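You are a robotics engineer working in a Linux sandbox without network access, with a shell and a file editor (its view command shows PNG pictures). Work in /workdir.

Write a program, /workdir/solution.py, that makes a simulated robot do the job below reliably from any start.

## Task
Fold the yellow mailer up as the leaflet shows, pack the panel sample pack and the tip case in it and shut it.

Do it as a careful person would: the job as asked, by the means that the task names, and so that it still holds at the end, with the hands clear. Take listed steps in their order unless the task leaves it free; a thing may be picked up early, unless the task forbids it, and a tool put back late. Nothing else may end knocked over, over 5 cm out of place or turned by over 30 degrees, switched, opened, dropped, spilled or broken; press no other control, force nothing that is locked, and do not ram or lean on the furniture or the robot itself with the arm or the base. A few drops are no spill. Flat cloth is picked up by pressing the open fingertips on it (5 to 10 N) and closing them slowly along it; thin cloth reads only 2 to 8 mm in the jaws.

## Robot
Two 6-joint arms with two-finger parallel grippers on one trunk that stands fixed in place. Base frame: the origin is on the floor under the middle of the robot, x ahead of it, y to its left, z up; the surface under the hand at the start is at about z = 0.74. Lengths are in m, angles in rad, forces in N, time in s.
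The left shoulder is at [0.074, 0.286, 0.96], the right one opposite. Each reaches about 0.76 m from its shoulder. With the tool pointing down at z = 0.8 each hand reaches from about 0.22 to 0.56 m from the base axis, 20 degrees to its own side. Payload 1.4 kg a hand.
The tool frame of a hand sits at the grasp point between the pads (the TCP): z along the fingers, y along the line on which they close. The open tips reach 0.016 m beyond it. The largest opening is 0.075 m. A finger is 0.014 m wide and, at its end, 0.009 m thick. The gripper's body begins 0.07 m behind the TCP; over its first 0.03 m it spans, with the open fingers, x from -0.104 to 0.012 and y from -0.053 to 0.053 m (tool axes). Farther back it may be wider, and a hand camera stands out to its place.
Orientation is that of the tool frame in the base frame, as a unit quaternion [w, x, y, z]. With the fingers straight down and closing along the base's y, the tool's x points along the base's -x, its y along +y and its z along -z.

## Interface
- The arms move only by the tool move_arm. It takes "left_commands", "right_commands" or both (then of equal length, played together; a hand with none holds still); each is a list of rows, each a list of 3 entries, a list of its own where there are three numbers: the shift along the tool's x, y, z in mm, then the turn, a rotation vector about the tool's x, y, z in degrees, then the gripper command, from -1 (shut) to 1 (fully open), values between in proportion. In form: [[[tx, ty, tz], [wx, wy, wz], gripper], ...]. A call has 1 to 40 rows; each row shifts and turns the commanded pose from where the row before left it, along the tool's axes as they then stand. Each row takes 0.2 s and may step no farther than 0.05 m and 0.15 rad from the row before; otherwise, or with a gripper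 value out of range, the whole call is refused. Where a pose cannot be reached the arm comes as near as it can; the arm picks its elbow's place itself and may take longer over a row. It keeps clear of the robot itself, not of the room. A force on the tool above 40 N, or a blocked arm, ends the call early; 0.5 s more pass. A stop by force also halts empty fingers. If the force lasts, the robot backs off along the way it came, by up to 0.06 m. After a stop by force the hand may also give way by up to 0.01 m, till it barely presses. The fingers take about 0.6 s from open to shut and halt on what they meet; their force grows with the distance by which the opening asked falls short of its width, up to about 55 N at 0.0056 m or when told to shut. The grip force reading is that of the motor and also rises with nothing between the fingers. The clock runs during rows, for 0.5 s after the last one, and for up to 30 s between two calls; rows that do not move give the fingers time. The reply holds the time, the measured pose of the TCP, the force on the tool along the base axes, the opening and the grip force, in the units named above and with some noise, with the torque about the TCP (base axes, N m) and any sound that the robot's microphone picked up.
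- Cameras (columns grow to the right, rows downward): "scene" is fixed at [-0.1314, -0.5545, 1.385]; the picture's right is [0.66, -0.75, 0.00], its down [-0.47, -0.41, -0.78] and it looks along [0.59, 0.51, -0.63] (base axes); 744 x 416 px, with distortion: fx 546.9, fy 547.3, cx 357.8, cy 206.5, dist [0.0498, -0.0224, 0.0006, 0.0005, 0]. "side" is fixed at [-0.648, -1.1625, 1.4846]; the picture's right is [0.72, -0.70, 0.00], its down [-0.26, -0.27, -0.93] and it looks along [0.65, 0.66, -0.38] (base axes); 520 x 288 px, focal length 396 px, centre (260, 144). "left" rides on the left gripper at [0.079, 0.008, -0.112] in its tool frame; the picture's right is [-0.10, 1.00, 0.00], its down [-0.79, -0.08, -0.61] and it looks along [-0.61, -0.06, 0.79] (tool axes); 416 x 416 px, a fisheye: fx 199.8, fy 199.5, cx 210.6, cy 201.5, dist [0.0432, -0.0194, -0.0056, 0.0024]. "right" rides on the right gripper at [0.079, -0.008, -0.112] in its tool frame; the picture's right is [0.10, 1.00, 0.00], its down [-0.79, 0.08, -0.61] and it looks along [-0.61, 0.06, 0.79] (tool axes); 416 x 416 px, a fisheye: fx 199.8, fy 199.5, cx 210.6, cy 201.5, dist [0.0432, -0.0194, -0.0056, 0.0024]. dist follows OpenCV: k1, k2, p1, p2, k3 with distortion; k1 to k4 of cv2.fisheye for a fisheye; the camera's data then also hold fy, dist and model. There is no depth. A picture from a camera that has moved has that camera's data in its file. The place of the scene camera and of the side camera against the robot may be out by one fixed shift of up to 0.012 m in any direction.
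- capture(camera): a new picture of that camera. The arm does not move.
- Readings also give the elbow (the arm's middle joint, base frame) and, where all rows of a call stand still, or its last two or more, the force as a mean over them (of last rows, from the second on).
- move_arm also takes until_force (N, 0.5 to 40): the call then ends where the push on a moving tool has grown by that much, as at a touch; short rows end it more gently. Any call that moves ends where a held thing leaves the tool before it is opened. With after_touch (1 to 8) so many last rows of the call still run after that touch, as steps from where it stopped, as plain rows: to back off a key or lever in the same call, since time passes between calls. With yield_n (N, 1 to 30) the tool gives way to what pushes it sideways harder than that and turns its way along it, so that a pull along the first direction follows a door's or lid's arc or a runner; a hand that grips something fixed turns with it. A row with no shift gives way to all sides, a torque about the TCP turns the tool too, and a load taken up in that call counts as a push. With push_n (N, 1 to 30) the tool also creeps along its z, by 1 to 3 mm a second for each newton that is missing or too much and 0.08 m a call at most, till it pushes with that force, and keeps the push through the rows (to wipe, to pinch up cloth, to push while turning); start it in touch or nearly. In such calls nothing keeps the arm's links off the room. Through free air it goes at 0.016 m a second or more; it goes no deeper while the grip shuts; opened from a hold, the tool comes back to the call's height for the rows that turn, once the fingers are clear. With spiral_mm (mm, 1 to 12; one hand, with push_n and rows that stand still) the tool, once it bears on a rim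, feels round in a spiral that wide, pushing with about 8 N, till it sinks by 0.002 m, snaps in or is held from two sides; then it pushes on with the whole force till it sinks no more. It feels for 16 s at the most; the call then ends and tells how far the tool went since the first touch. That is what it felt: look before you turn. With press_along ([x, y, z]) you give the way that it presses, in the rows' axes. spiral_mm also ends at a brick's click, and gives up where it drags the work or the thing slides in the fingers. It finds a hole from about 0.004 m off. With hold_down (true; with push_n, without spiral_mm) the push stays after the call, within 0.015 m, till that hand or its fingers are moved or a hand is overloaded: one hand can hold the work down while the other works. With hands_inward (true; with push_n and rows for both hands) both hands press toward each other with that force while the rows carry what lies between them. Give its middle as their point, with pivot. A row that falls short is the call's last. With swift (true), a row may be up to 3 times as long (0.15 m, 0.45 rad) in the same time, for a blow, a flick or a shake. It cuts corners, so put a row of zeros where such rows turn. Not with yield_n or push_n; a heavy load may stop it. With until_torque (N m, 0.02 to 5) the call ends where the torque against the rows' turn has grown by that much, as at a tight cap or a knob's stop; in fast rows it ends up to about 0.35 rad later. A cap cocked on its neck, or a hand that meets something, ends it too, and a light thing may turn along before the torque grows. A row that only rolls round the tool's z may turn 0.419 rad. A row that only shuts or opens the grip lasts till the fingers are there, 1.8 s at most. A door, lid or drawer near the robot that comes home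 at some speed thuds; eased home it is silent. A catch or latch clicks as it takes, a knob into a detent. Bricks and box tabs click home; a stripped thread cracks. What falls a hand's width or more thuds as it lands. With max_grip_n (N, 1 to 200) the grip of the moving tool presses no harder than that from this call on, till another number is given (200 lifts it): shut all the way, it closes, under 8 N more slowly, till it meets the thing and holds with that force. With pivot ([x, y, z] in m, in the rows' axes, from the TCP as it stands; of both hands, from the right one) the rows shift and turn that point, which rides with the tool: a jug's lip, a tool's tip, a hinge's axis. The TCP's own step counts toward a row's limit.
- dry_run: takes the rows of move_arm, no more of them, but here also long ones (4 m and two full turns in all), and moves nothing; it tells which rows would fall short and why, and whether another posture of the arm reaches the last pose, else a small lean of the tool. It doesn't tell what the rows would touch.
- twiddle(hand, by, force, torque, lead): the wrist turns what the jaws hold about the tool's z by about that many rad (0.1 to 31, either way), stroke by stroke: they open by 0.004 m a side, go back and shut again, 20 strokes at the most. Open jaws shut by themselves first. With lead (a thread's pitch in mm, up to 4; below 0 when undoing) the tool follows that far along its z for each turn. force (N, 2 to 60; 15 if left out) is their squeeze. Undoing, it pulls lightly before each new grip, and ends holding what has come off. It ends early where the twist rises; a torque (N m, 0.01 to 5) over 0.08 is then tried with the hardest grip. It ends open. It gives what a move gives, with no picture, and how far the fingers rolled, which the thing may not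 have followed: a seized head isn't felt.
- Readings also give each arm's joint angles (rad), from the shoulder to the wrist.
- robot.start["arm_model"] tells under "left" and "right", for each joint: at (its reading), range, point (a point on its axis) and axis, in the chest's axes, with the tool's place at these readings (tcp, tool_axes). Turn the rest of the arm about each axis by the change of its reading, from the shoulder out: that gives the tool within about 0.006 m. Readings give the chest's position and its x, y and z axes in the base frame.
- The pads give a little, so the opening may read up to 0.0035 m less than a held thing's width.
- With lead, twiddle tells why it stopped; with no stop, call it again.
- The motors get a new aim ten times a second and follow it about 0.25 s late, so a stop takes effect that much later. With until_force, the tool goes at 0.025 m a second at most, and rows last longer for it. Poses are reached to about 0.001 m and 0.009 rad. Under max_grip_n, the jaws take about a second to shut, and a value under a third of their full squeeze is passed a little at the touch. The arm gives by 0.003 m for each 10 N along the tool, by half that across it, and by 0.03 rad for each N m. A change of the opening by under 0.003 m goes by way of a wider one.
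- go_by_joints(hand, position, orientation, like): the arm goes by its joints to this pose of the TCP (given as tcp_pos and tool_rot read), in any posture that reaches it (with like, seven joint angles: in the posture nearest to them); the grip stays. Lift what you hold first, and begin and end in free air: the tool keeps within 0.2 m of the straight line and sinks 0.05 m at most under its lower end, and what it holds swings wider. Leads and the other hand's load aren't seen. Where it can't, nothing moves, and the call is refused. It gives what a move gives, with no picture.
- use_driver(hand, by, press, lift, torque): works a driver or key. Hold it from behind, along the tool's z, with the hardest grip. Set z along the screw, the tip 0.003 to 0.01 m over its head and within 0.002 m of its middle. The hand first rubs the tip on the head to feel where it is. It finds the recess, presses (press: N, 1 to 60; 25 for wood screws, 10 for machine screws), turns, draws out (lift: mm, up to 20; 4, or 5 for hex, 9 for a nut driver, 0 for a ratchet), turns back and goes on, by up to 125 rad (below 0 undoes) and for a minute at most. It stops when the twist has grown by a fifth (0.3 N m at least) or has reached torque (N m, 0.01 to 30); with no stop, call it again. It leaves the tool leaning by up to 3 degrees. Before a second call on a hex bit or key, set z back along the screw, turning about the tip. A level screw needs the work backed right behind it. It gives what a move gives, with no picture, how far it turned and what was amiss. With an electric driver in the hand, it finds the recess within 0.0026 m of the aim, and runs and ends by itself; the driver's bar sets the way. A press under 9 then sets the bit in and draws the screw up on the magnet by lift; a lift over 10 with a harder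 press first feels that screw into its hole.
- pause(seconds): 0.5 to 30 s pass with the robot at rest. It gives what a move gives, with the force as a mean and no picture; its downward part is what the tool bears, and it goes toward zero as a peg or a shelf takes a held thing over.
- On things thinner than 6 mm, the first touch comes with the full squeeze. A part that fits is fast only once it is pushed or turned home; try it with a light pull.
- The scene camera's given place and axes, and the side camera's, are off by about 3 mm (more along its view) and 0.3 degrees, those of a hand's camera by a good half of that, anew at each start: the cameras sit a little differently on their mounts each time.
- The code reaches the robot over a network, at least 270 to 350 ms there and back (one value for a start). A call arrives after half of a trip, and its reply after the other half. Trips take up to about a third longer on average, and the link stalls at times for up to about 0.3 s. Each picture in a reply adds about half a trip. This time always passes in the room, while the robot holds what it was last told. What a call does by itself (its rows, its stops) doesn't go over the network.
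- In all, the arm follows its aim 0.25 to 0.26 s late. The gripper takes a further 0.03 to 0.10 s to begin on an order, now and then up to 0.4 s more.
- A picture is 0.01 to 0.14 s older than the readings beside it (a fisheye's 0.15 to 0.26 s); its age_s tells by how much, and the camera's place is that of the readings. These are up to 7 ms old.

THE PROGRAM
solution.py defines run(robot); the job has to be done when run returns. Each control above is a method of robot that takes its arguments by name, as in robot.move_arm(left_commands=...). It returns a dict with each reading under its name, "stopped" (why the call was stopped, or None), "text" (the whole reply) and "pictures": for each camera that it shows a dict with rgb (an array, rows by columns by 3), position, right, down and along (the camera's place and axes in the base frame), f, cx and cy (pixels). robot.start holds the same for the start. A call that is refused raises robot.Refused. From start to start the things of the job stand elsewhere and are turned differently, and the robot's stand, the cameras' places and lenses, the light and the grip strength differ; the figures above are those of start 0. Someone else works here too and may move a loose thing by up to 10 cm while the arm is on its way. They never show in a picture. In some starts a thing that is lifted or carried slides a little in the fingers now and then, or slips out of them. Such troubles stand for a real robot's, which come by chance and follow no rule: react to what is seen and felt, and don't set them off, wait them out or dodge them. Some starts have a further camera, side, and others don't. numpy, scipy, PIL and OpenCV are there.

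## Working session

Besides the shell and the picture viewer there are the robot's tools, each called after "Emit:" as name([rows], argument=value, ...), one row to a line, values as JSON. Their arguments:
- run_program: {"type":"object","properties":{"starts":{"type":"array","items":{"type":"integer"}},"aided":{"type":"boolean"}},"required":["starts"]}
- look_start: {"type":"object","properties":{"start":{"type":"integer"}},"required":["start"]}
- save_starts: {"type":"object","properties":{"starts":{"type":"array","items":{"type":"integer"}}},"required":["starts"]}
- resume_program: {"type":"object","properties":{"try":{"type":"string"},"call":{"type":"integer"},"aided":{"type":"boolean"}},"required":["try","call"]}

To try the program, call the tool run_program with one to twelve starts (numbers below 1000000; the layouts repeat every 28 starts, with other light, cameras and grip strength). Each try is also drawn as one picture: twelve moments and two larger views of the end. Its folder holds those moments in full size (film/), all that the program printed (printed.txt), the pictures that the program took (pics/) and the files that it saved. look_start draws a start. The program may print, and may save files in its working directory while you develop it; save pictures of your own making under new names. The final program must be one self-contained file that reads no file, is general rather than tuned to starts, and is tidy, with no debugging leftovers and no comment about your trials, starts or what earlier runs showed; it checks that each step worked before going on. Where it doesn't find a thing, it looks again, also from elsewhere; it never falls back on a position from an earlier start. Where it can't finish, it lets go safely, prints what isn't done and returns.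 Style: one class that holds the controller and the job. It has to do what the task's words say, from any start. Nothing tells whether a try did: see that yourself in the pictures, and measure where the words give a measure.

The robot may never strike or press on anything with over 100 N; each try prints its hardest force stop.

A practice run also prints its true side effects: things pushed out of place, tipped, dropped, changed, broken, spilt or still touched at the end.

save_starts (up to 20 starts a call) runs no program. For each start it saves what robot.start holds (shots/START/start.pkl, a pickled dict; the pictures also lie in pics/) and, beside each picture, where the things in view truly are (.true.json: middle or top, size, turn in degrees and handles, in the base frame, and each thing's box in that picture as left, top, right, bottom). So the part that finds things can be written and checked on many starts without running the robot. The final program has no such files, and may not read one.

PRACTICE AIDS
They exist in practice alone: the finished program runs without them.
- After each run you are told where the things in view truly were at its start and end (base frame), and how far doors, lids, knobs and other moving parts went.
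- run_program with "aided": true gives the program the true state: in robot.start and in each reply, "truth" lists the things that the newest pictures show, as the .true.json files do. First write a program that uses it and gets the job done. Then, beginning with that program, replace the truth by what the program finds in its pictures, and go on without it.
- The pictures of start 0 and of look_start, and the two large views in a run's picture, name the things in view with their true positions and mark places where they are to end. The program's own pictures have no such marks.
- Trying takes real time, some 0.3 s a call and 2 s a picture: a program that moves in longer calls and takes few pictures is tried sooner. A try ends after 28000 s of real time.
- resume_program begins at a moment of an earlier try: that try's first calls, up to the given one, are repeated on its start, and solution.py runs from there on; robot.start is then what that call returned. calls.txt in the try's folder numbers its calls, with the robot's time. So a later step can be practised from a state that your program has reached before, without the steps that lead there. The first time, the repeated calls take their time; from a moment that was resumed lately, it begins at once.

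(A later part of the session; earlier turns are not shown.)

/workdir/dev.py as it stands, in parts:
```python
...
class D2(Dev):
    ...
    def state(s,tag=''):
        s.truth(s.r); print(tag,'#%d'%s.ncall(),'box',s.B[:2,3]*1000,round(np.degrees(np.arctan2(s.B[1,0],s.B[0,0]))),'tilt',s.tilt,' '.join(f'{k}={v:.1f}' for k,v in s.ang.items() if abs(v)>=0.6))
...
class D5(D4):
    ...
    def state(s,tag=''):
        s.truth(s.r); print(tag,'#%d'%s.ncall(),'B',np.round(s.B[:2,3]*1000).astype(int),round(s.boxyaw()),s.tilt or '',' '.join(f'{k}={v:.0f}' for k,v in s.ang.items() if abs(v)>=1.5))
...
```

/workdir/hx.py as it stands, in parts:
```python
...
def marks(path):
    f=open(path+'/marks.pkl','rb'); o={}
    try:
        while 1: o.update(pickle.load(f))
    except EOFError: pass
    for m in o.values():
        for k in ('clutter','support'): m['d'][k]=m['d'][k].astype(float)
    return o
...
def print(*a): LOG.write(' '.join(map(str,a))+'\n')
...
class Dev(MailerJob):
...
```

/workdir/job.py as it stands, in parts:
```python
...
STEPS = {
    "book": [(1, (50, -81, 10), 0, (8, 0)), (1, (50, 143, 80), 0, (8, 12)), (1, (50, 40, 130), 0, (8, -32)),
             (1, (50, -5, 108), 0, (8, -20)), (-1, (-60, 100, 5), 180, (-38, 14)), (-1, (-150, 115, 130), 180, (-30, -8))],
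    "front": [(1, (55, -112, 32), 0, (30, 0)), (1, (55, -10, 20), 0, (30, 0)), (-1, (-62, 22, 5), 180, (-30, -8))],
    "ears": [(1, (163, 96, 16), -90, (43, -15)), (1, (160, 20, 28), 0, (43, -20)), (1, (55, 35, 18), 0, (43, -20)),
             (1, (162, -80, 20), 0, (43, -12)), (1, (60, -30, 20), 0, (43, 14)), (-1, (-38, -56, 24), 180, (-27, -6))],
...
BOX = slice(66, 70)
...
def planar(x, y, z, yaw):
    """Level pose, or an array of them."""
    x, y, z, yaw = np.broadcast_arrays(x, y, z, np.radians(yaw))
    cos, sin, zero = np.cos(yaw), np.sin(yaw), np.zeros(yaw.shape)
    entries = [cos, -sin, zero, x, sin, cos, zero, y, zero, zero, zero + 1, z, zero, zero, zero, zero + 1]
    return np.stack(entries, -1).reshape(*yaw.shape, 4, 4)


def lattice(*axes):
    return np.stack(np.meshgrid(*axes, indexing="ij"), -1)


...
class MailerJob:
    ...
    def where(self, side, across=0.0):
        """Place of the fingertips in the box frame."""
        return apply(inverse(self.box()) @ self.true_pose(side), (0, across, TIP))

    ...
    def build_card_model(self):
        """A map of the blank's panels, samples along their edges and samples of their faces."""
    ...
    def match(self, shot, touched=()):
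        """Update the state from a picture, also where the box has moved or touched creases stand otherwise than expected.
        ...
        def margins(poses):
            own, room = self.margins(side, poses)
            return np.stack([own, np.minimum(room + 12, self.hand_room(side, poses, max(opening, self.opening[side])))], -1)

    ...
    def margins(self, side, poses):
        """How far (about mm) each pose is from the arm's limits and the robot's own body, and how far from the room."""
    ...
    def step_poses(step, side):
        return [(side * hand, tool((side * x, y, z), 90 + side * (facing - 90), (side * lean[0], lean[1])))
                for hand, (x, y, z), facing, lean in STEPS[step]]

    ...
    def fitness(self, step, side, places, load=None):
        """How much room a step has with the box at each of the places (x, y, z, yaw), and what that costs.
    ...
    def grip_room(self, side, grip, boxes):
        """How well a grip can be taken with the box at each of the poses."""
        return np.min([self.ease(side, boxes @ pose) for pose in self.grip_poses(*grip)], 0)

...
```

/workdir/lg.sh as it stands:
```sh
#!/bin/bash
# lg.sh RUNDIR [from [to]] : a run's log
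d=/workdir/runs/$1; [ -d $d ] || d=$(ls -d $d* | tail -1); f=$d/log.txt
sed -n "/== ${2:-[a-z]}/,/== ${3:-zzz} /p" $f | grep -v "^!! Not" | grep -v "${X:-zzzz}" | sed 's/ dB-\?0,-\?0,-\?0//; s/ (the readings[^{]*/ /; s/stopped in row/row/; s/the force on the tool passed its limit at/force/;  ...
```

View /workdir/v/m.png

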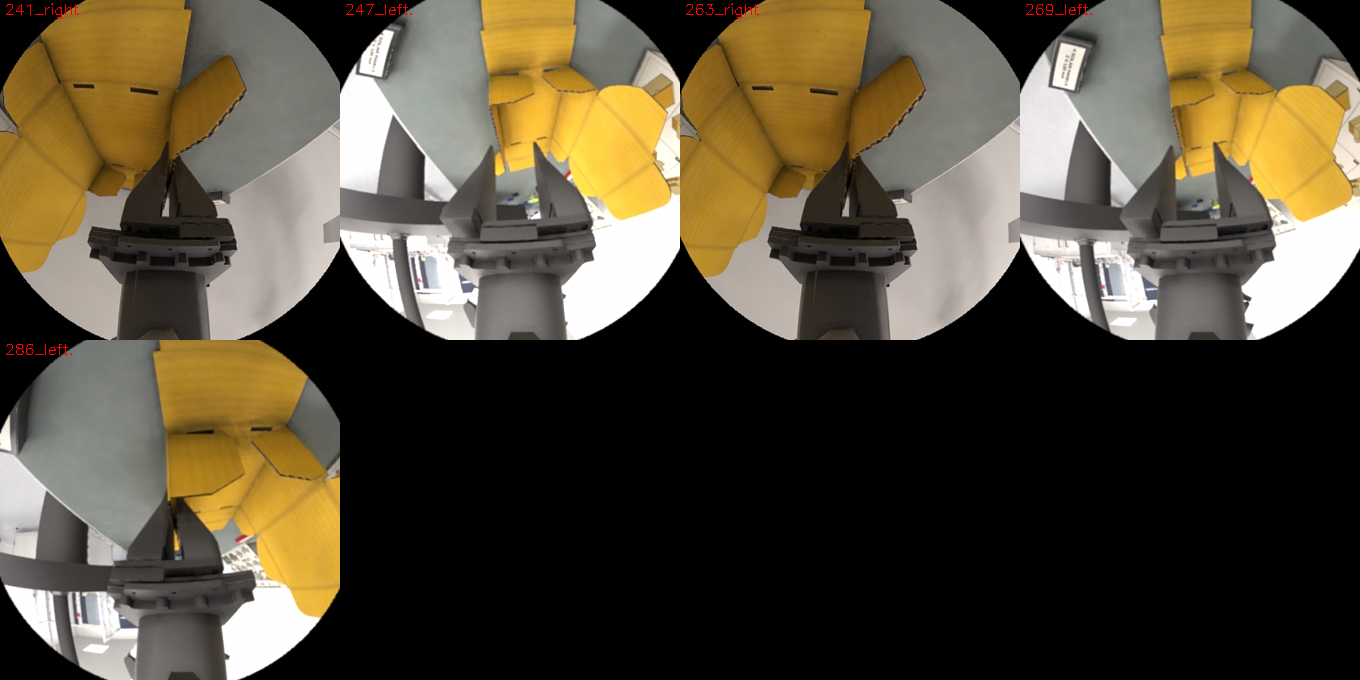

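```bash
cd /workdir && cat > t8.py <<'E'
from hx import *
import job
for run in ('097_start56','097_start67','097_start68','097_start57'):
    m=marks('runs/'+run); d=Dev.__new__(Dev); d.__dict__.update(m['frbe']['d']); d.build_card_model(); d.setbacks=[]
    print(run,d.state[BOX],[(n.round(2),round(o)) for n,o in d.walls])
    places=lattice(np.arange(260,520,10),np.arange(-260,200,10),d.state[BOX][2],np.arange(-150,-25,5)).reshape(-1,4)
    for y in (75,85,96):
        job.STEPS['ears'][0]=(1,(163,y,16),-90,(43,-15))
        room,cost=d.fitness('ears',1,places)
        g=d.grip_room(-1,('upright front',-1,1),planar(*places.T))
        near=(places[:,3]>-110)
        for sel in (near,~near):
            i=np.where(sel)[0][cost[sel].argmin()]
            print('  y',y,places[i],'room %.0f cost %.0f grip %.0f'%(room[i],cost[i],g[i]),[ 'h%d %.0f/%.0f'%(h,*d.margins(h,planar(*places[i])@p)) for h,p in d.step_poses('ears',1)])
E
python3 t8.py
```

```text
097_start56 [ 331.9 -143.2  742.   255.1] [(array([ 0.1, -1. ]), 749), (array([ 0.8, -0.6]), 795), (array([0.7, 0.7]), 528)]
  y 75 [ 420.   10.  742. -105.] room 13 cost 92 grip 13 ['h1 89/15', 'h1 47/131', 'h1 78/98', 'h1 19/124', 'h1 83/105', 'h-1 83/13']
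  y 75 [ 470.  -60.  742. -125.] room 12 cost 29 grip 8 ['h1 69/13', 'h1 32/131', 'h1 78/118', 'h1 13/123', 'h1 83/107', 'h-1 44/39']
  y 85 [ 410.   20.  742. -105.] room 12 cost 96 grip 11 ['h1 89/17', 'h1 44/137', 'h1 78/84', 'h1 17/116', 'h1 83/100', 'h-1 87/12']
  y 85 [ 480.  -80.  742. -130.] room 6 cost 47 grip 7 ['h1 67/9', 'h1 29/132', 'h1 76/109', 'h1 6/123', 'h1 83/97', 'h-1 29/40']
  y 96 [ 410.   20.  742. -105.] room 12 cost 96 grip 11 ['h1 89/13', 'h1 44/137', 'h1 78/84', 'h1 17/116', 'h1 83/100', 'h-1 87/12']
  y 96 [ 480.  -60.  742. -130.] room 5 cost 89 grip -7 ['h1 70/6', 'h1 32/145', 'h1 78/118', 'h1 6/103', 'h1 83/109', 'h-1 33/26']
097_start67 [ 378.4 -217.   740.2 -102. ] [(array([ 0., -1.]), 750), (array([ 0.7, -0.7]), 879), (array([ 0.8, -0.6]), 859), (array([0.7, 0.7]), 544)]
  y 75 [ 450.   -10.   740.2 -105. ] room 13 cost 92 grip 18 ['h1 83/13', 'h1 60/128', 'h1 78/71', 'h1 29/116', 'h1 77/96', 'h-1 73/18']
  y 75 [ 490.  -110.   740.2 -130. ] room 11 cost 37 grip 7 ['h1 72/20', 'h1 32/62', 'h1 76/117', 'h1 11/118', 'h1 83/104', 'h-1 13/67']
  y 85 [ 450.     0.   740.2 -105. ] room 9 cost 104 grip 25 ['h1 80/9', 'h1 60/134', 'h1 78/67', 'h1 30/126', 'h1 77/86', 'h-1 74/26']
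  y 85 [ 490.  -110.   740.2 -130. ] room 11 cost 37 grip 7 ['h1 77/13', 'h1 32/62', 'h1 76/117', 'h1 11/118', 'h1 83/104', 'h-1 13/67']
  y 96 [ 450.    10.   740.2 -105. ] room 6 cost 114 grip 25 ['h1 77/6', 'h1 61/133', 'h1 78/67', 'h1 32/131', 'h1 76/85', 'h-1 75/26']
  y 96 [ 500.   -80.   740.2 -135. ] room 7 cost 57 grip -13 ['h1 68/34', 'h1 34/108', 'h1 78/125', 'h1 11/108', 'h1 83/128', 'h-1 7/34']
097_start68 [ 335.8 -218.7  743.   260.6] [(array([ 0., -1.]), 750), (array([ 0.7, -0.7]), 830), (array([ 0.9, -0.3]), 749), (array([0.7, 0.7]), 478)]
  y 75 [360.  20. 743. -90.] room 16 cost 17 grip 56 ['h1 84/16', 'h1 51/98', 'h1 75/151', 'h1 20/151', 'h1 82/140', 'h-1 62/93']
  y 75 [ 410.  -40.  743. -110.] room 1 cost 181 grip 20 ['h1 82/3', 'h1 29/121', 'h1 64/137', 'h1 1/126', 'h1 83/117', 'h-1 76/46']
  y 85 [350.  10. 743. -90.] room 13 cost 27 grip 48 ['h1 84/13', 'h1 46/100', 'h1 68/153', 'h1 15/138', 'h1 81/141', 'h-1 54/107']
  y 85 [ 420. -220.  743. -115.] room 1 cost 246 grip 21 ['h1 77/2', 'h1 52/43', 'h1 55/27', 'h1 3/2', 'h1 74/38', 'h-1 21/126']
  y 96 [340.  10. 743. -90.] room 10 cost 36 grip 41 ['h1 83/13', 'h1 41/108', 'h1 64/161', 'h1 10/134', 'h1 82/149', 'h-1 44/114']
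  y 96 [ 400.  -30.  743. -110.] room -3 cost 289 grip 21 ['h1 87/3', 'h1 25/135', 'h1 62/151', 'h1 -3/132', 'h1 83/131', 'h-1 80/46']
097_start57 [ 343.4 -145.1  742.4  -93.5] [(array([ 0.1, -1. ]), 749), (array([ 0.9, -0.5]), 785), (array([0.7, 0.7]), 524)]
  y 75 [370.   40.  742.4 -95. ] room 13 cost 26 grip 70 ['h1 89/13', 'h1 47/96', 'h1 78/151', 'h1 17/162', 'h1 83/137', 'h-1 72/102']
  y 75 [ 410.     0.   742.4 -110. ] room 3 cost 133 grip 35 ['h1 78/3', 'h1 33/112', 'h1 73/140', 'h1 7/170', 'h1 83/122', 'h-1 82/61']
  y 85 [ 380.    50.   742.4 -100. ] room 12 cost 31 grip 53 ['h1 89/15', 'h1 43/119', 'h1 78/165', 'h1 12/190', 'h1 83/151', 'h-1 83/74']
  y 85 [ 410.    10.   742.4 -110. ] room 3 cost 133 grip 28 ['h1 83/3', 'h1 34/119', 'h1 76/147', 'h1 7/179', 'h1 83/128', 'h-1 79/54']
  y 96 [ 380.    50.   742.4 -100. ] room 9 cost 38 grip 53 ['h1 89/9', 'h1 43/119', 'h1 78/165', 'h1 12/190', 'h1 83/151', 'h-1 83/74']
  y 96 [ 410.    20.   742.4 -110. ] room 2 cost 153 grip 22 ['h1 88/3', 'h1 36/126', 'h1 78/154', 'h1 7/189', 'h1 83/135', 'h-1 76/47']
```

```bash
cd /workdir && python3 - <<'E'
import re,glob,numpy as np
from collections import defaultdict
for f in sorted(glob.glob('runs/09[2-7]_start*/log.txt')):
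    L=open(f).read().split('\n')
    out=[]
    for i,l in enumerate(L):
        m=re.match(r'room ([a-z ]+) (-?\d+) \[\s*(\S+)\s+(\S+)\s+(\S+)\s+(\S+)\]',l)
        if m:
            yaw=(float(m[6])+90+180)%360-180
            bad=False
            for k in L[i+1:]:
                if k.startswith('=='): break
                if k.startswith('!!') and 'is folded' not in k: bad=True
            if abs(yaw)>24: out.append('%s(%s,%s,%+.0f r%s)%s'%(m[1],m[3][:-1],m[4][:-1],yaw,m[2],'!' if bad else ''))
    if out: print(f[5:-8],' '.join(out))
E
```

```text
092_start0 ears(471,-61,-35 r9) roll(400,-223,-26 r23) pack(388,-203,-37 r23) pack(344,-102,-62 r18) wing(339,-115,-42 r22)
092_start13 pack(313,-145,-34 r23) wing(317,-141,-34 r29)
092_start18 pack(363,-185,-40 r22) pack(371,-183,-39 r25) wing(367,-179,-38 r34)
092_start2 book(324,-215,+25 r6)! wing(427,-214,-30 r26) last wing(395,-173,+29 r18)
092_start20 pack(342,-129,+47 r22)!
093_start30 book(326,-213,+25 r6) pack(421,15,+47 r25) last wing(398,-185,+26 r12)
093_start36 wing(375,-171,-28 r34)
093_start37 pack(341,-91,-58 r24) wing(351,-88,-49 r20)
093_start39 book(322,-176,+33 r6) ears(484,-136,-37 r7) pack(350,-139,+51 r22)
093_start46 last wing(428,-172,+26 r33)
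093_start48 wing(433,-205,-39 r22)
093_start49 book(321,-177,+32 r7)
093_start51 book(307,-126,+34 r-3) pack(354,3,-55 r22)! pack(352,-15,-64 r25)! pack(383,-33,-64 r25) wing(392,-28,-55 r23)
093_start54 pack(316,-56,+29 r17) pack(316,-59,+29 r17) last wing(418,-190,+30 r19)
094_start28 ears(487,-80,-40 r9) roll(386,-245,-34 r23) pack(389,-165,-38 r23) pack(386,-166,-37 r25)!
094_start33 pack(338,-129,-30 r23) wing(340,-125,-29 r37)
094_start34 book(318,173,-32 r7)
094_start38 pack(426,-242,-26 r19) pack(425,-217,-34 r25) wing(422,-215,-34 r26) wing(430,-209,-32 r26)
094_start41 pack(324,-156,+27 r19) pack(323,-158,+27 r19)
094_start42 ears(480,-69,-26 r19)
094_start44 wing(459,-44,-30 r31)
094_start45 pack(300,-139,-58 r17)! pack(286,-151,-64 r13) wing(314,-146,-35 r28)
094_start47 roll(393,-10,-35 r26) pack(394,-13,-35 r25) pack(393,-13,-35 r25) wing(391,-13,-35 r34)
094_start50 pack(341,-76,-62 r24)! pack(341,-72,-62 r25) wing(334,-71,-42 r21) last wing(410,-172,+34 r36)
097_start56 ears(495,-82,-44 r6)! ears(493,-82,-44 r6)! ears(459,-44,-35 r3) roll(390,-234,-29 r28) pack(350,-106,-62 r21) wing(349,-91,-45 r22) wing(354,-85,-44 r22) wing(369,-91,-53 r18)
097_start62 book(318,172,-31 r7) book(317,171,-31 r6) pack(451,0,+25 r20) pack(450,1,+25 r25)
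097_start67 book(319,-176,+32 r7) ears(489,-103,-41 r9)! ears(494,-87,-41 r10)! ears(497,-91,-42 r6) pack(326,-153,+40 r25)! pack(328,-156,+40 r24) last wing(420,-63,+25 r22)
097_start69 pack(319,-163,+31 r24) pack(344,-50,+43 r12)
097_start73 pack(281,-148,-48 r17) wing(306,-165,-38 r20)
097_start77 book(318,-178,+30 r5) book(317,-179,+34 r8) wing(415,-78,-25 r32) last wing(393,-269,+25 r27)
097_start80 pack(405,-85,+33 r22)
```

```bash
cd /workdir && W=150 ./lg.sh 097_start72 rrw rlw | head -70; W=150 ./lg.sh 097_start68 fbw flbe | head -90
```

```text
== rrw call 307 t 750 w 998
placed w2.2 g58 #310 -38,-56,25 ln-27,-6 F-1,0,3 B=74
room roll 18 [359. -17. 739. -85.] #310 
ear w1.5 g58 #319 -84,31,39 ln0,-28 F0,1,2 dB-0,-3,-0 be-=90
trim w1.5 g58 #325 -85,25,34 ln-1,-39 F-2,-4,11 dB-1,-4,-1 B=85
raised w0.0 g41 #334 138,-11,86 ln44,-39 F1,1,-3 o+=58 t+=7 i+=6
upright w60.0 g0 #335 89,-9,85 ln36,-37 F2,-2,2 dB-2,-4,-3 be+=90 o+=90 be-=93 i+=4
over w41.9 g0 #338 85,-4,50 ln23,-36 F4,-2,3 dB-5,-5,-4 be+=96 t+=82 i+=9
pinched w9.2 g48 #343 82,-3,18 ln0,-34 F-6,3,6 dB-4,-3,-3 be+=90 t+=70 i+=109 fe+=90
   see#347 watch  t+78/70 fe+97/90 
seated w0.0 g40 #355 84,-7,64 ln-1,-33 F3,-7,23 i+=106
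   see#357 watch  fe+97/90 
  SHORT#360 right row 3: meet the other arm; short by 0.003 m and 0.0 {roll_side/pinch_side [71, -8, 37] bend2.06 own16 room204 arm38}
  SHORT#361 right row 1: meet the other arm; short by 0.003 m and 0.017 {roll_side/pinch_side [72, -7, 37] bend2.06 own17 room204 arm39}
  SHORT#362 right row 1: meet the other arm; short by 0.006 m and 0.017 {roll_side/pinch_side [73, -6, 37] bend2.06 own18 room204 arm39}
  SHORT#363 right row 1: meet the other arm; short by 0.01 m and 0.017 {roll_side/pinch_side [73, -7, 37] bend2.06 own17 room204 arm39}
  SHORT#364 right row 1: meet the other arm; short by 0.012 m and 0.017 {roll_side/pinch_side [73, -7, 37] bend2.06 own17 room204 arm39}
  SHORT#365 right row 1: meet the other arm; short by 0.014 m and 0.0 {roll_side/pinch_side [73, -7, 36] bend2.06 own17 room204 arm39}
!! the right arm fell short.
   see#368 watch  fe+97/90 
== rrw2 call 375 t 883 w 1147
   see#378 watch  fe+97/89 
upright front w2.5 g58 #382 -38,-56,24 ln-27,-7 F1,0,2 dB-3,-1,1 B=79 be+=86 be-=90 i+=63
   see#383 watch  i+104/63 fe+97/88 
   see#385 watch  o+90/52 i+104/63 fe+97/88 
placed w2.5 g58 #385 -38,-57,24 ln-27,-6 F-1,0,3 o+=52
room roll 21 [372.  -0. 739. -85.] #385 
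   see#388 watch  i+104/63 fe+96/88 
   see#390 watch wrong0.02  i+104/63 fe+97/88 
ear w1.4 g58 #395 -85,29,35 ln0,-33 F1,-1,2 dB0,-3,-1 
   see#400 watch  fe+97/88 
trim w1.4 g58 #401 -86,26,32 ln-2,-38 F-1,-4,7 dB1,-3,-1 B=83 be-=88
   see#403 watch  t+65/52 i+53/63 fe+97/88 
pinched w2.2 g58 #408 83,-12,13 ln1,-33 F-4,1,0 be+=92 o+=30 t+=82 F=89 i+=100 fe+=93
   see#412 watch  t+24/56 i+96/64 
 end #412 be+=87 o+=18 t+=56 F=86 i+=64
== rrw3 call 412 t 966 w 1237
   see#415 watch  t+24/56 i+95/64 
upright front w2.4 g58 #421 -38,-56,24 ln-27,-7 F1,1,0 B=78 F=84
placed w2.4 g58 #424 -39,-56,23 ln-27,-6 F-2,-2,2 
room roll 17 [382. -25. 739. -91.] #424 
ear w1.7 g58 #434 -85,28,36 ln0,-32 F-2,-1,1 be-=90
trim w1.7 g58 #440 -85,23,33 ln0,-38 F-1,-5,8 dB-0,-3,-1 B=84
   see#442 watch  t+29/56 i+92/64 
curled w0.0 g42 #448 92,-15,44 ln38,-36 F4,-3,2 be+=91 o+=90 t+=53 i+=62
!! the side flap had come down.
   see#453 watch wrong0.10 [(312, 0.104), (309, 0.103)] t+29/53 i+92/62 
   see#457 watch wrong0.01  i+91/62 
   see#460 achieve  t+28/53 F77/84 i+90/62 
== rrw4 call 460 t 1070 w 1344
   see#463 watch  F77/84 i+88/62 
upright front w2.2 g58 #467 -38,-56,24 ln-27,-7 F1,0,1 B=79 be+=87 o+=51
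   see#468 watch  i+88/62 
   see#471 watch  i+89/62 
placed w2.2 g58 #471 -38,-57,25 ln-27,-6 F0,-1,2 
room roll 17 [386. -63. 739. -92.] #471 
   see#474 watch  i+88/62 
   see#476 watch  i+86/62 
ear w1.4 g58 #480 -84,29,36 ln0,-32 F-2,-1,2 
trim w1.4 g58 #486 -85,25,32 ln-1,-38 F-2,-4,9 dB0,-3,-1 B=84
   see#488 watch  t+30/53 i+89/62 
curled w72.0 g0 #494 58,-15,74 ln38,-37 F2,-1,2 dB-1,-3,-3 be+=90 o+=90
over w42.5 g0 #496 94,-7,47 ln22,-35 F1,1,-1 dB-5,-6,-6 be+=88 o+=78 be-=94
  STOP#497 row 4 (right hand): the held thing left the tool {roll_side [67, -2, 48] bend2.16 own46 room147 arm52}
  STOP#499 row 10 (right hand): the held thing left the tool {roll_side/pinch_side [87, -5, 15] bend2.14 own44 room147 arm53}
pinched w8.5 g43 #501 90,-5,15 ln-2,-34 F-3,3,1 dB4,-2,-3 be+=90 o+=90 be-=90 t+=70 F=89 i+=110 fe+=90
  #502 heard: click, click
   see#505 watch  fe+97/90 
seated w0.0 g45 #511 80,-6,42 ln1,-34 F0,-1,7 dB6,4,3 be-=86 t+=84 i+=95
 end #513 dB-1,-3,-0 
== fbw call 179 t 428 w 566
stage sample pack 30 [ 260. -480.] #179 
picked w43.1 g29 #185 28,-167,6 ln0,0 F-1,-3,2 
  STOP#188 row 3 (right hand): the held thing left the tool {stage/set_down [-21, 336, 29] bend1.91 own36 room52 arm487}
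!! row 3 (right hand): the held thing left the tool.
== fbw2 call 194 t 472 w 611
stage tip case 20 [ 395. -480.] #196 
picked w25.2 g29 #205 -116,-210,6 ln-3,16 F5,4,1 
down w25.5 g28 #210 -145,291,8 ln-1,16 F1,0,1 
astride w15.0 g8 #219 -62,-62,26 ln0,2 F-2,-7,6 dB1,23,-3 F=42
front w10.1 g58 #223 -61,-58,31 ln0,1 F-1,-3,20 dB1,23,-3 F=51
!! the right hand missed the front.
== fbw3 call 229 t 567 w 711
astride w18.3 g8 #235 -63,-66,26 ln0,3 F-3,-7,6 dB-1,10,-2 F=55
front w2.4 g12 #239 -59,-45,25 ln-1,-1 F-2,1,13 dB-1,10,-2 F=88
   see#246 watch wrong0.01  F91/83 
placed w2.9 g13 #246 -59,-57,25 ln2,-5 F-2,2,13 dB-1,3,-1 F=83
   see#248 watch wrong0.01  F91/83 
placed w2.9 g13 #248 -59,-57,25 ln2,-6 F-2,2,12 
   see#250 watch wrong0.03  F91/82 
placed w3.3 g13 #250 -59,-59,25 ln2,-7 F-3,4,9 
room book 6 [ 320. -106.  743.  272.] #250 
  STOP#251 row 6 (right hand): the arm was blocked (arm near the robot's body) {crease_back/let_go [-54, -83, 22] bend1.84 own-5 room233 arm216}
  SHORT#251 right row 6: meet the robot's body; short by 0.006 m and 0.0 {crease_back/let_go [-54, -83, 22] bend1.84 own-5 room233 arm216}
!! row 6 (right hand): the arm was blocked (arm near the robot's body).
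   see#253 watch wrong0.26 [(632, 0.258), (627, 0.261), (606, 0.261)] F91/50 
== fbw4 call 256 t 649 w 833
astride w2.3 g60 #263 -62,-50,17 ln0,-1 F-4,2,-2 dB-2,4,-0 tilt2 B=2 F=87
front w2.2 g60 #267 -62,-50,19 ln0,-1 F2,-1,0 dB-2,4,-0 tilt3 
placed w2.2 g60 #270 -56,-55,20 ln-1,-1 F4,-1,0 dB5,-0,0 tilt4 
room book 6 [318. -85. 743. 274.] #270 dB5,-0,0 tilt4 
  STOP#271 row 6 (right hand): the arm was blocked (arm near the robot's body) {crease_back/let_go [-56, -76, 19] bend1.70 own0 room214 arm197}
!! row 6 (right hand): the arm was blocked (arm near the robot's body).
   see#273 watch wrong0.27 [(626, 0.269), (630, 0.271), (609, 0.272)] F91/50 
== fbw5 call 276 t 705 w 912
  SHORT#279 right 1 is at the shoulder); short by 0.009 m and 0.017 {bring/grip_front [66, -75, 16] bend2.29 own6 room168 arm343}
  SHORT#280 right 1 is at the shoulder); short by 0.006 m and 0.017 {grip_front/settle [66, -74, 11] bend2.29 own6 room168 arm344}
  SHORT#281 right 1 is at the shoulder); short by 0.006 m and 0.017 {grip_front/settle [66, -74, 10] bend2.29 own6 room168 arm344}
  SHORT#282 right 1 is at the shoulder); short by 0.006 m and 0.017 {grip_front/settle [66, -73, 9] bend2.29 own6 room168 arm344}
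  SHORT#283 right 1 is at the shoulder); short by 0.005 m and 0.017 {bring/grip_front [66, -73, 8] bend2.29 own6 room168 arm344}
  SHORT#284 right 1 is at the shoulder); short by 0.005 m and 0.017 {bring/grip_front [67, -73, 7] bend2.29 own7 room168 arm345}
  SHORT#285 right 1 is at the shoulder); short by 0.005 m and 0.017 {bring/grip_front [66, -73, 7] bend2.29 own6 room168 arm345}
  SHORT#286 right 1 is at the shoulder); short by 0.005 m and 0.017 {bring/grip_front [65, -71, 9] bend2.28 own6 room168 arm344}
  SHORT#287 right 1 is at the shoulder); short by 0.004 m and 0.017 {bring/grip_front [66, -69, 10] bend2.28 own6 room165 arm344}
  SHORT#288 right 1 is at the shoulder); short by 0.004 m and 0.017 {bring/grip_front [65, -67, 10] bend2.28 own6 room168 arm344}
  SHORT#289 right 1 is at the shoulder); short by 0.004 m and 0.017 {bring/grip_front [64, -66, 11] bend2.28 own6 room168 arm344}
astride w3.6 g3 #290 65,-56,16 ln0,1 F1,2,0 dB-0,-4,1 tilt2 
front w2.4 g60 #294 64,-57,17 ln1,0 F-1,3,0 dB1,-4,-0 tilt3 
placed w2.4 g60 #297 62,-56,20 ln1,0 F-2,1,0 dB-2,-4,0 tilt4 
room book 7 [ 319. -113.  743.  270.] #297 dB-2,-4,0 tilt4 
astride w3.6 g3 #306 50,-52,18 ln8,0 F1,-1,1 dB-3,2,0 tilt3 
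front w2.8 g26 #310 50,-52,20 ln8,-1 F0,2,1 dB-3,1,0 tilt4 
placed w2.8 g26 #313 53,-53,21 ln8,0 F1,-1,1 dB1,0,-1 tilt4 
placed w2.8 g26 #315 52,-53,20 ln8,-1 F-1,0,3 dB-1,0,-0 tilt4 
room book 7 [ 319. -111.  743.  271.] #315 dB-1,0,-0 tilt4 
pinned w0.1 g42 #325 -59,96,0 ln-41,19 F-9,-1,20 dB1,-0,-0 tilt4 F=85
swing106 w2.8 g26 #326 56,74,121 ln9,14 F1,-9,-2 dB2,62,1 tilt98 B=95 lid=2 F=7
left w2.8 g27 #329 57,71,119 ln9,15 F-1,0,6 dB3,62,1 tilt95 lid=0 F=11
swing128 w2.8 g26 #331 57,117,104 ln9,12 F0,-4,4 dB2,86,-0 tilt121 B=121 F=-19
swing134 w2.8 g26 #332 56,131,95 ln8,12 F2,-7,2 dB2,93,-0 tilt130 B=130 F=-28
swing140 w2.8 g26 #333 55,139,88 ln8,12 F3,-7,3 dB2,96,-0 tilt136 B=135 F=-34
swing144 w2.8 g26 #334 56,143,83 ln8,12 F2,-5,6 dB2,99,-0 tilt140 lid=3 F=-38
swing148 w2.8 g26 #336 56,149,80 ln8,11 F2,-4,9 dB2,102,-0 tilt145 B=138 lid=6 F=-43
swing92 w2.8 g26 #339 55,49,127 ln9,-33 F-1,4,-1 dB3,79,-1 tilt65 B=70 lid=1 F=-8
swing55 w2.8 g26 #341 52,-6,68 ln8,-25 F0,1,2 dB-1,48,-1 tilt32 F=32
swing30 w2.8 g26 #342 54,-48,71 ln8,-9 F2,-4,2 tilt34 F=47
swing6 w2.8 g26 #343 54,-60,30 ln8,1 F0,-3,3 dB1,-8,-0 tilt9 F=82
   see#344 watch  B59/69 F91/82 
placed w2.8 g26 #344 54,-53,30 ln8,1 F0,-3,3 dB0,-2,0 tilt9 
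   see#347 watch  B58/70 F91/80 
placed w2.8 g26 #347 51,-52,31 ln8,0 F0,1,2 dB-1,1,-0 tilt10 F=80
room front 33 [ 333. -114.  743.  290.] #347 dB-1,1,-0 tilt10 
   see#349 watch  B55/65 F88/78 
 end #352 B=67 F=60
== ffw call 352 t 896 w 1153
astride w12.1 g6 #359 -49,-49,17 ln-8,-1 F3,0,0 dB-1,6,-1 tilt5 F=78
front w2.3 g26 #363 -49,-52,20 ln-8,-1 F0,0,-1 dB-4,5,0 tilt7 F=82
   see#364 watch wrong0.01 [(1162, 0.011)] F90/82 [-8.  3. -3.]
   see#367 watch wrong0.01 [(1165, 0.009)] F90/82 [-8.  6. -4.]
placed w2.3 g25 #367 -54,-60,19 ln-8,0 F-1,0,2 dB-5,-9,-4 tilt7 
room front 25 [ 349. -110.  743.  262.] #367 dB-5,-9,-4 tilt7 
  STOP#379 row 3 (right hand): force 40 N {press_down/touch_down [61, 21, 3] bend2.25 own59 room126 arm416}
!! row 3 (right hand): force 40 N 
== ffw2 call 384 t 983 w 1238
room front 32 [ 344. -105.  743.  257.] #384 dB-3,0,-0 F=59
pinned w0.0 g46 #395 61,20,3 ln31,-8 F7,-5,27 
over w0.2 g41 #401 -54,-21,26 ln-31,3 F-1,0,9 fe+=-32 F=148 fe-=-32
 end #406 fe+=-16 F=71 fe-=-16
== flbe call 406 t 1044 w 1290
```

```bash
cd /workdir && cat > t8.py <<'E'
from hx import *
import job
for run in sorted(glob.glob('runs/09[2-7]_start*/marks.pkl')):
    run=run[:-10]
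    m=marks(run)
    if 'frbe' not in m or run[-2:] not in ('56','67','68','57','28','39','42','t0','80','81','49','51','37','55'): continue
    for key,side in (('flbe',-1),('frbe',1)):
        d=Dev.__new__(Dev); d.__dict__.update(m[key]['d']); d.build_card_model(); d.setbacks=[]
        places=lattice(np.arange(280,520,10),np.arange(-280,160,10),d.state[BOX][2],np.arange(-145,-55,5)).reshape(-1,4)
        room,cost=d.fitness('ears',side,places)
        extra=cost-3*np.maximum(22-room,0)-25*np.maximum(6-room,0)
        g=d.grip_room(-side,('upright front',-side,1),planar(*places.T))
        o=''
        for off,pen in ((-100,0),(0,0),(6,0),(0,4)):
            r=np.minimum(room,g-off); c=extra+3*np.maximum(22-r,0)+25*np.maximum(6-r,0)+pen*np.maximum(np.abs(places[:,3]+90)-20,0)
            i=c.argmin(); o+=' | %d,%d,%d r%.0f g%.0f x%.0f'%(*places[i,[0,1,3]],room[i],g[i],extra[i])
        print(run[5:],side,o)
E
time python3 t8.py
```

```text
092_start0 -1  | 350,-230,-110 r6 g-16 x0 | 350,-130,-100 r4 g11 x0 | 350,-130,-100 r4 g11 x0 | 350,-130,-100 r4 g11 x0
092_start0 1  | 480,-60,-130 r6 g-5 x0 | 420,10,-110 r13 g17 x66 | 450,-30,-120 r6 g13 x47 | 420,10,-110 r13 g17 x66
093_start37 -1  | 350,-140,-90 r22 g22 x0 | 350,-140,-90 r22 g22 x0 | 360,-140,-90 r23 g26 x3 | 350,-140,-90 r22 g22 x0
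093_start37 1  | 340,10,-65 r11 g12 x8 | 340,10,-65 r11 g12 x8 | 340,10,-70 r10 g16 x15 | 340,10,-70 r10 g16 x15
093_start39 -1  | 380,-210,-100 r13 g23 x0 | 380,-210,-100 r13 g23 x0 | 380,-210,-100 r13 g23 x0 | 380,-210,-100 r13 g23 x0
093_start39 1  | 490,-80,-130 r16 g9 x60 | 480,-110,-130 r6 g11 x34 | 450,-20,-115 r15 g25 x66 | 440,-10,-110 r12 g26 x66
093_start49 -1  | 330,-260,-100 r8 g4 x66 | 340,-230,-90 r4 g22 x28 | 340,-230,-90 r4 g22 x28 | 340,-230,-90 r4 g22 x28
093_start49 1  | 370,0,-75 r14 g14 x0 | 370,10,-70 r14 g18 x0 | 380,-10,-70 r13 g25 x0 | 370,10,-70 r14 g18 x0
093_start51 -1  | 330,-170,-95 r6 g26 x0 | 330,-170,-95 r6 g26 x0 | 330,-170,-95 r6 g26 x0 | 330,-170,-95 r6 g26 x0
093_start51 1  | 380,0,-100 r3 g14 x0 | 380,0,-100 r3 g14 x0 | 380,0,-100 r3 g14 x0 | 380,0,-100 r3 g14 x0
093_start55 -1  | 340,-140,-95 r20 g14 x0 | 350,-130,-90 r17 g25 x0 | 350,-130,-90 r17 g25 x0 | 350,-130,-90 r17 g25 x0
093_start55 1  | 380,60,-70 r19 g26 x66 | 380,60,-70 r19 g26 x66 | 380,60,-70 r19 g26 x66 | 380,60,-70 r19 g26 x66
094_start28 -1  | 350,-230,-110 r6 g-12 x0 | 370,-190,-110 r3 g9 x0 | 370,-190,-110 r3 g9 x0 | 370,-190,-110 r3 g9 x0
094_start28 1  | 450,-30,-120 r6 g10 x21 | 450,-30,-120 r6 g10 x21 | 430,-10,-115 r11 g22 x66 | 420,10,-110 r10 g17 x66
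094_start42 -1  | 340,-230,-95 r25 g17 x0 | 350,-210,-90 r22 g25 x0 | 350,-130,-90 r22 g29 x0 | 350,-210,-90 r22 g25 x0
094_start42 1  | 340,-70,-85 r20 g34 x0 | 340,-70,-85 r20 g34 x0 | 340,-70,-85 r20 g34 x0 | 340,-70,-85 r20 g34 x0
096_start81 -1  | 340,-100,-95 r25 g11 x0 | 360,-150,-90 r26 g22 x0 | 370,-130,-90 r27 g29 x0 | 360,-150,-90 r26 g22 x0
096_start81 1  | 420,10,-100 r24 g86 x0 | 420,10,-100 r24 g86 x0 | 420,10,-100 r24 g86 x0 | 420,10,-100 r24 g86 x0
097_start56 -1  | 330,-140,-105 r5 g-12 x0 | 350,-140,-100 r4 g14 x0 | 350,-140,-100 r4 g14 x0 | 350,-140,-100 r4 g14 x0
097_start56 1  | 480,-60,-130 r5 g-7 x0 | 450,-30,-120 r8 g11 x50 | 430,-10,-115 r11 g22 x66 | 410,20,-105 r12 g11 x66
097_start57 -1  | 340,-160,-95 r27 g3 x0 | 360,-140,-90 r18 g20 x0 | 360,-140,-90 r18 g20 x0 | 360,-140,-90 r18 g20 x0
097_start57 1  | 380,50,-100 r9 g53 x0 | 380,50,-100 r9 g53 x0 | 380,50,-100 r9 g53 x0 | 380,50,-100 r9 g53 x0
097_start67 -1  | 380,-210,-100 r13 g49 x0 | 380,-210,-100 r13 g49 x0 | 380,-210,-100 r13 g49 x0 | 380,-210,-100 r13 g49 x0
097_start67 1  | 500,-80,-135 r7 g-13 x13 | 500,-90,-130 r6 g7 x25 | 480,-110,-130 r6 g15 x31 | 440,-10,-110 r12 g25 x66
097_start68 -1  | 340,-230,-105 r22 g-7 x0 | 360,-200,-90 r16 g17 x1 | 360,-180,-85 r11 g22 x0 | 360,-200,-90 r16 g17 x1
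097_start68 1  | 340,10,-90 r10 g41 x0 | 340,10,-90 r10 g41 x0 | 340,10,-90 r10 g41 x0 | 340,10,-90 r10 g41 x0
097_start80 -1  | 340,-190,-95 r26 g3 x0 | 370,-150,-90 r38 g22 x0 | 380,-200,-85 r31 g30 x0 | 370,-150,-90 r38 g22 x0
097_start80 1  | 410,-70,-95 r23 g76 x0 | 410,-70,-95 r23 g76 x0 | 410,-70,-95 r23 g76 x0 | 410,-70,-95 r23 g76 x0
097_start81 -1  | 340,-170,-105 r23 g8 x0 | 350,-180,-90 r22 g27 x0 | 350,-150,-90 r22 g29 x0 | 350,-180,-90 r22 g27 x0
097_start81 1  | 410,-10,-100 r19 g86 x0 | 410,-10,-100 r19 g86 x0 | 410,-10,-100 r19 g86 x0 | 410,-10,-100 r19 g86 x0
real	0m33.167s
user	1m0.286s
sys	0m2.501s
```

```bash
cd /workdir && sed -i 's/for off,pen in .*:/for off,pen in ((-100,0),(-12,4),(-8,4),(-8,5)):/' t8.py && python3 t8.py | grep -E "t0 |28 |56 |67 |39 |68 |49 "; W=150 ./lg.sh 097_start69 fbw ffw | grep -v swing | head -40;  W=150 ./lg.sh 097_start70 fbw ffw | grep -v swing| head -40
```

```text
092_start0 -1  | 350,-230,-110 r6 g-16 x0 | 340,-130,-105 r5 g-5 x0 | 350,-130,-100 r4 g11 x0 | 350,-130,-100 r4 g11 x0
092_start0 1  | 480,-60,-130 r6 g-5 x0 | 420,10,-110 r13 g17 x66 | 420,10,-110 r13 g17 x66 | 420,10,-110 r13 g17 x66
093_start39 -1  | 380,-210,-100 r13 g23 x0 | 380,-210,-100 r13 g23 x0 | 380,-210,-100 r13 g23 x0 | 380,-210,-100 r13 g23 x0
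093_start39 1  | 490,-80,-130 r16 g9 x60 | 440,-10,-110 r12 g26 x66 | 440,-10,-110 r12 g26 x66 | 440,-10,-110 r12 g26 x66
093_start49 -1  | 330,-260,-100 r8 g4 x66 | 330,-260,-100 r8 g4 x66 | 330,-260,-100 r8 g4 x66 | 330,-260,-100 r8 g4 x66
093_start49 1  | 370,0,-75 r14 g14 x0 | 370,0,-75 r14 g14 x0 | 370,0,-75 r14 g14 x0 | 370,0,-75 r14 g14 x0
094_start28 -1  | 350,-230,-110 r6 g-12 x0 | 340,-140,-100 r4 g2 x0 | 340,-140,-100 r4 g2 x0 | 340,-140,-100 r4 g2 x0
094_start28 1  | 450,-30,-120 r6 g10 x21 | 420,10,-110 r10 g17 x66 | 420,10,-110 r10 g17 x66 | 420,10,-110 r10 g17 x66
097_start56 -1  | 330,-140,-105 r5 g-12 x0 | 340,-140,-100 r4 g4 x0 | 340,-140,-100 r4 g4 x0 | 340,-140,-100 r4 g4 x0
097_start56 1  | 480,-60,-130 r5 g-7 x0 | 410,20,-105 r12 g11 x66 | 410,20,-105 r12 g11 x66 | 410,20,-105 r12 g11 x66
097_start67 -1  | 380,-210,-100 r13 g49 x0 | 380,-210,-100 r13 g49 x0 | 380,-210,-100 r13 g49 x0 | 380,-210,-100 r13 g49 x0
097_start67 1  | 500,-80,-135 r7 g-13 x13 | 440,-10,-110 r12 g25 x66 | 440,-10,-110 r12 g25 x66 | 440,-10,-110 r12 g25 x66
097_start68 -1  | 340,-230,-105 r22 g-7 x0 | 350,-200,-90 r22 g13 x3 | 350,-200,-90 r22 g13 x3 | 350,-200,-90 r22 g13 x3
097_start68 1  | 340,10,-90 r10 g41 x0 | 340,10,-90 r10 g41 x0 | 340,10,-90 r10 g41 x0 | 340,10,-90 r10 g41 x0
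== fbw call 96 t 228 w 389
stage sample pack 46 [500. 120.] #96 
picked w44.1 g30 #107 -287,-62,8 ln17,-44 F-1,0,2 
down w44.1 g30 #112 -241,-269,8 ln25,-42 F3,-2,1 
stage tip case 25 [515.  15.] #115 
picked w27.3 g30 #125 -349,-150,7 ln47,-7 F9,0,14 
down w25.2 g29 #131 -237,-157,11 ln47,-15 F10,3,9 
astride w12.5 g7 #140 -62,-58,27 ln0,2 F-1,-2,7 dB1,8,-1 F=72
  STOP#141 row 2 (right hand): the held thing left the tool {bring/grip_front [-62, -52, 26] bend1.50 own69 room188 arm402}
front w2.6 g18 #144 -60,-47,24 ln0,-2 F-1,3,9 dB1,10,-1 F=87
placed w2.6 g18 #150 -61,-53,24 ln0,-2 F3,1,6 dB2,4,-0 
room book 15 [ 333. -145.  742.  -93.] #150 dB2,4,-0 
astride w3.6 g2 #158 51,-53,17 ln8,0 F2,-2,0 dB0,1,0 tilt3 B=3
front w2.7 g20 #162 49,-52,19 ln8,0 F-1,1,0 dB0,1,0 tilt4 
   see#165 watch  F91/85 
placed w2.7 g20 #165 50,-53,19 ln8,-1 F-1,1,2 dB-1,1,-0 tilt4 F=85
room book 17 [ 333. -151.  742.  -91.] #165 dB-1,1,-0 tilt4 
pinned w0.0 g38 #172 -57,97,0 ln-41,19 F-6,3,19 dB2,0,-0 tilt5 
left w2.7 g20 #176 55,69,118 ln8,16 F-1,1,6 dB4,60,2 tilt92 lid=0 F=14
   see#191 watch  B60/70 F98/82 
placed w2.7 g20 #191 52,-53,28 ln8,1 F1,-4,3 dB1,-1,1 tilt9 
   see#194 watch  B59/70 F98/80 
placed w2.7 g19 #194 50,-53,30 ln8,0 F1,0,2 dB2,-0,-0 tilt10 
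room front 30 [ 330. -131.  742.  -72.] #194 dB2,-0,-0 tilt10 
   see#196 watch  B61/70 F88/72 
  SHORT#198 right row 1: meet the robot's body; short by 0.006 m and 0.0 {crease_back/let_go [49, -83, 33] bend2.42 own8 room107 arm388}
  SHORT#199 right row 1: meet the robot's body; short by 0.018 m and 0.0 {crease_back/let_go [49, -83, 33] bend2.42 own8 room107 arm388}
  SHORT#200 right row 1: meet the robot's body; short by 0.031 m and 0.0 {crease_back/let_go [49, -83, 33] bend2.42 own8 room107 arm388}
!! the right arm fell short.
  SHORT#201 right row 1: meet the robot's body; short by 0.012 m and 0.0 {recover/let_go [49, -83, 33] bend2.42 own8 room107 arm388}
  SHORT#202 right row 1: meet the robot's body; short by 0.024 m and 0.0 {recover/let_go [49, -83, 33] bend2.42 own8 room107 arm388}
  SHORT#203 right row 1: meet the robot's body; short by 0.038 m and 0.0 {recover/let_go [49, -82, 33] bend2.42 own8 room107 arm388}
== ffw call 206 t 483 w 698
== fbw call 101 t 236 w 397
stage tip case 42 [500. 105.] #101 
picked w24.9 g27 #112 -325,116,8 ln21,-42 F2,-8,1 
down w24.9 g27 #117 -342,-116,7 ln8,-45 F1,-2,1 
  STOP#127 row 15 (right hand): the held thing left the tool {bring/grip_front [-62, -51, 21] bend1.69 own55 room248 arm346}
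astride w3.7 g3 #127 -62,-51,21 ln0,-1 F0,-1,0 dB2,4,0 F=87
front w2.5 g25 #131 -62,-50,21 ln0,-1 F-2,1,1 dB1,6,0 
placed w2.5 g25 #136 -61,-53,22 ln0,-1 F0,-1,3 
room book 6 [ 315. -209.  741.  -90.] #136 
astride w2.5 g58 #144 48,-51,17 ln8,0 F0,0,0 dB-2,2,1 tilt3 B=3
front w2.9 g25 #148 48,-51,19 ln8,0 F1,3,-1 dB-2,2,1 tilt4 F=85
stage sample pack 33 [485.  15.] #149 dB1,-1,0 tilt4 
picked w43.3 g28 #159 -180,182,6 ln22,-4 F-2,4,2 F=50 B=0
down w43.3 g28 #164 -224,138,7 ln-9,-21 F5,-7,0 
stage sample pack 36 [425.  60.] #167 
picked w43.1 g27 #173 -224,138,6 ln-8,-21 F-3,4,2 
down w43.1 g27 #178 -270,80,9 ln20,12 F2,-2,1 
room book -29 [ 348. -211.  741.  -89.] #181 
astride w3.3 g4 #186 50,-51,19 ln8,0 F1,-3,1 dB-2,3,0 tilt4 F=85 B=3
front w2.7 g24 #190 50,-51,22 ln8,0 F0,1,-2 dB-2,3,0 tilt5 
  SHORT#194 left  row 2: the arm is stretched; short by 0.005 m and 0.017 {crease_back/pin [-59, 99, 49] bend0.31 own0 room142 arm81}
  SHORT#195 left  row 1: the arm is stretched; short by 0.018 m and 0.052 {crease_back/pin [-60, 99, 45] bend0.31 own0 room144 arm79}
!! the left arm fell short.
== fbw2 call 205 t 491 w 671
stage sample pack 30 [ 290. -480.] #205 F=50 B=0
picked w43.2 g27 #211 -264,73,6 ln7,3 F-3,6,1 
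down w43.2 g27 #216 268,-86,7 ln6,-4 F0,-1,1 
astride w3.4 g3 #225 -63,-52,17 ln0,0 F-2,3,1 dB-0,2,1 tilt2 F=87
front w2.1 g58 #229 -64,-52,19 ln0,-1 F0,2,0 dB1,2,1 tilt3 B=2
placed w2.1 g58 #233 -60,-55,20 ln0,0 F1,-2,2 dB5,0,1 tilt3 
room book 12 [ 332. -154.  741.  -91.] #233 dB5,0,1 tilt3 
astride w5.3 g5 #242 49,-52,18 ln8,0 F2,-3,2 dB-1,3,0 tilt2 F=85
front w2.6 g26 #246 49,-52,19 ln8,0 F0,1,0 dB0,2,0 tilt2 F=87
placed w2.6 g26 #250 49,-54,20 ln8,0 F0,0,3 dB-1,-1,1 tilt3 
room book 11 [ 331. -184.  741.  -88.] #250 dB-1,-1,1 tilt3 
pinned w0.0 g42 #260 -58,96,2 ln-41,18 F-8,1,19 dB2,-3,0 tilt3 
left w2.8 g26 #264 54,66,122 ln8,16 F1,-6,4 dB3,56,0 tilt93 F=13 B=93
   see#279 watch  F91/82 B60/70 
placed w2.8 g26 #279 51,-55,30 ln8,1 F2,-4,4 dB-0,-3,1 tilt8 
   see#282 watch  F91/82 B60/70 
```

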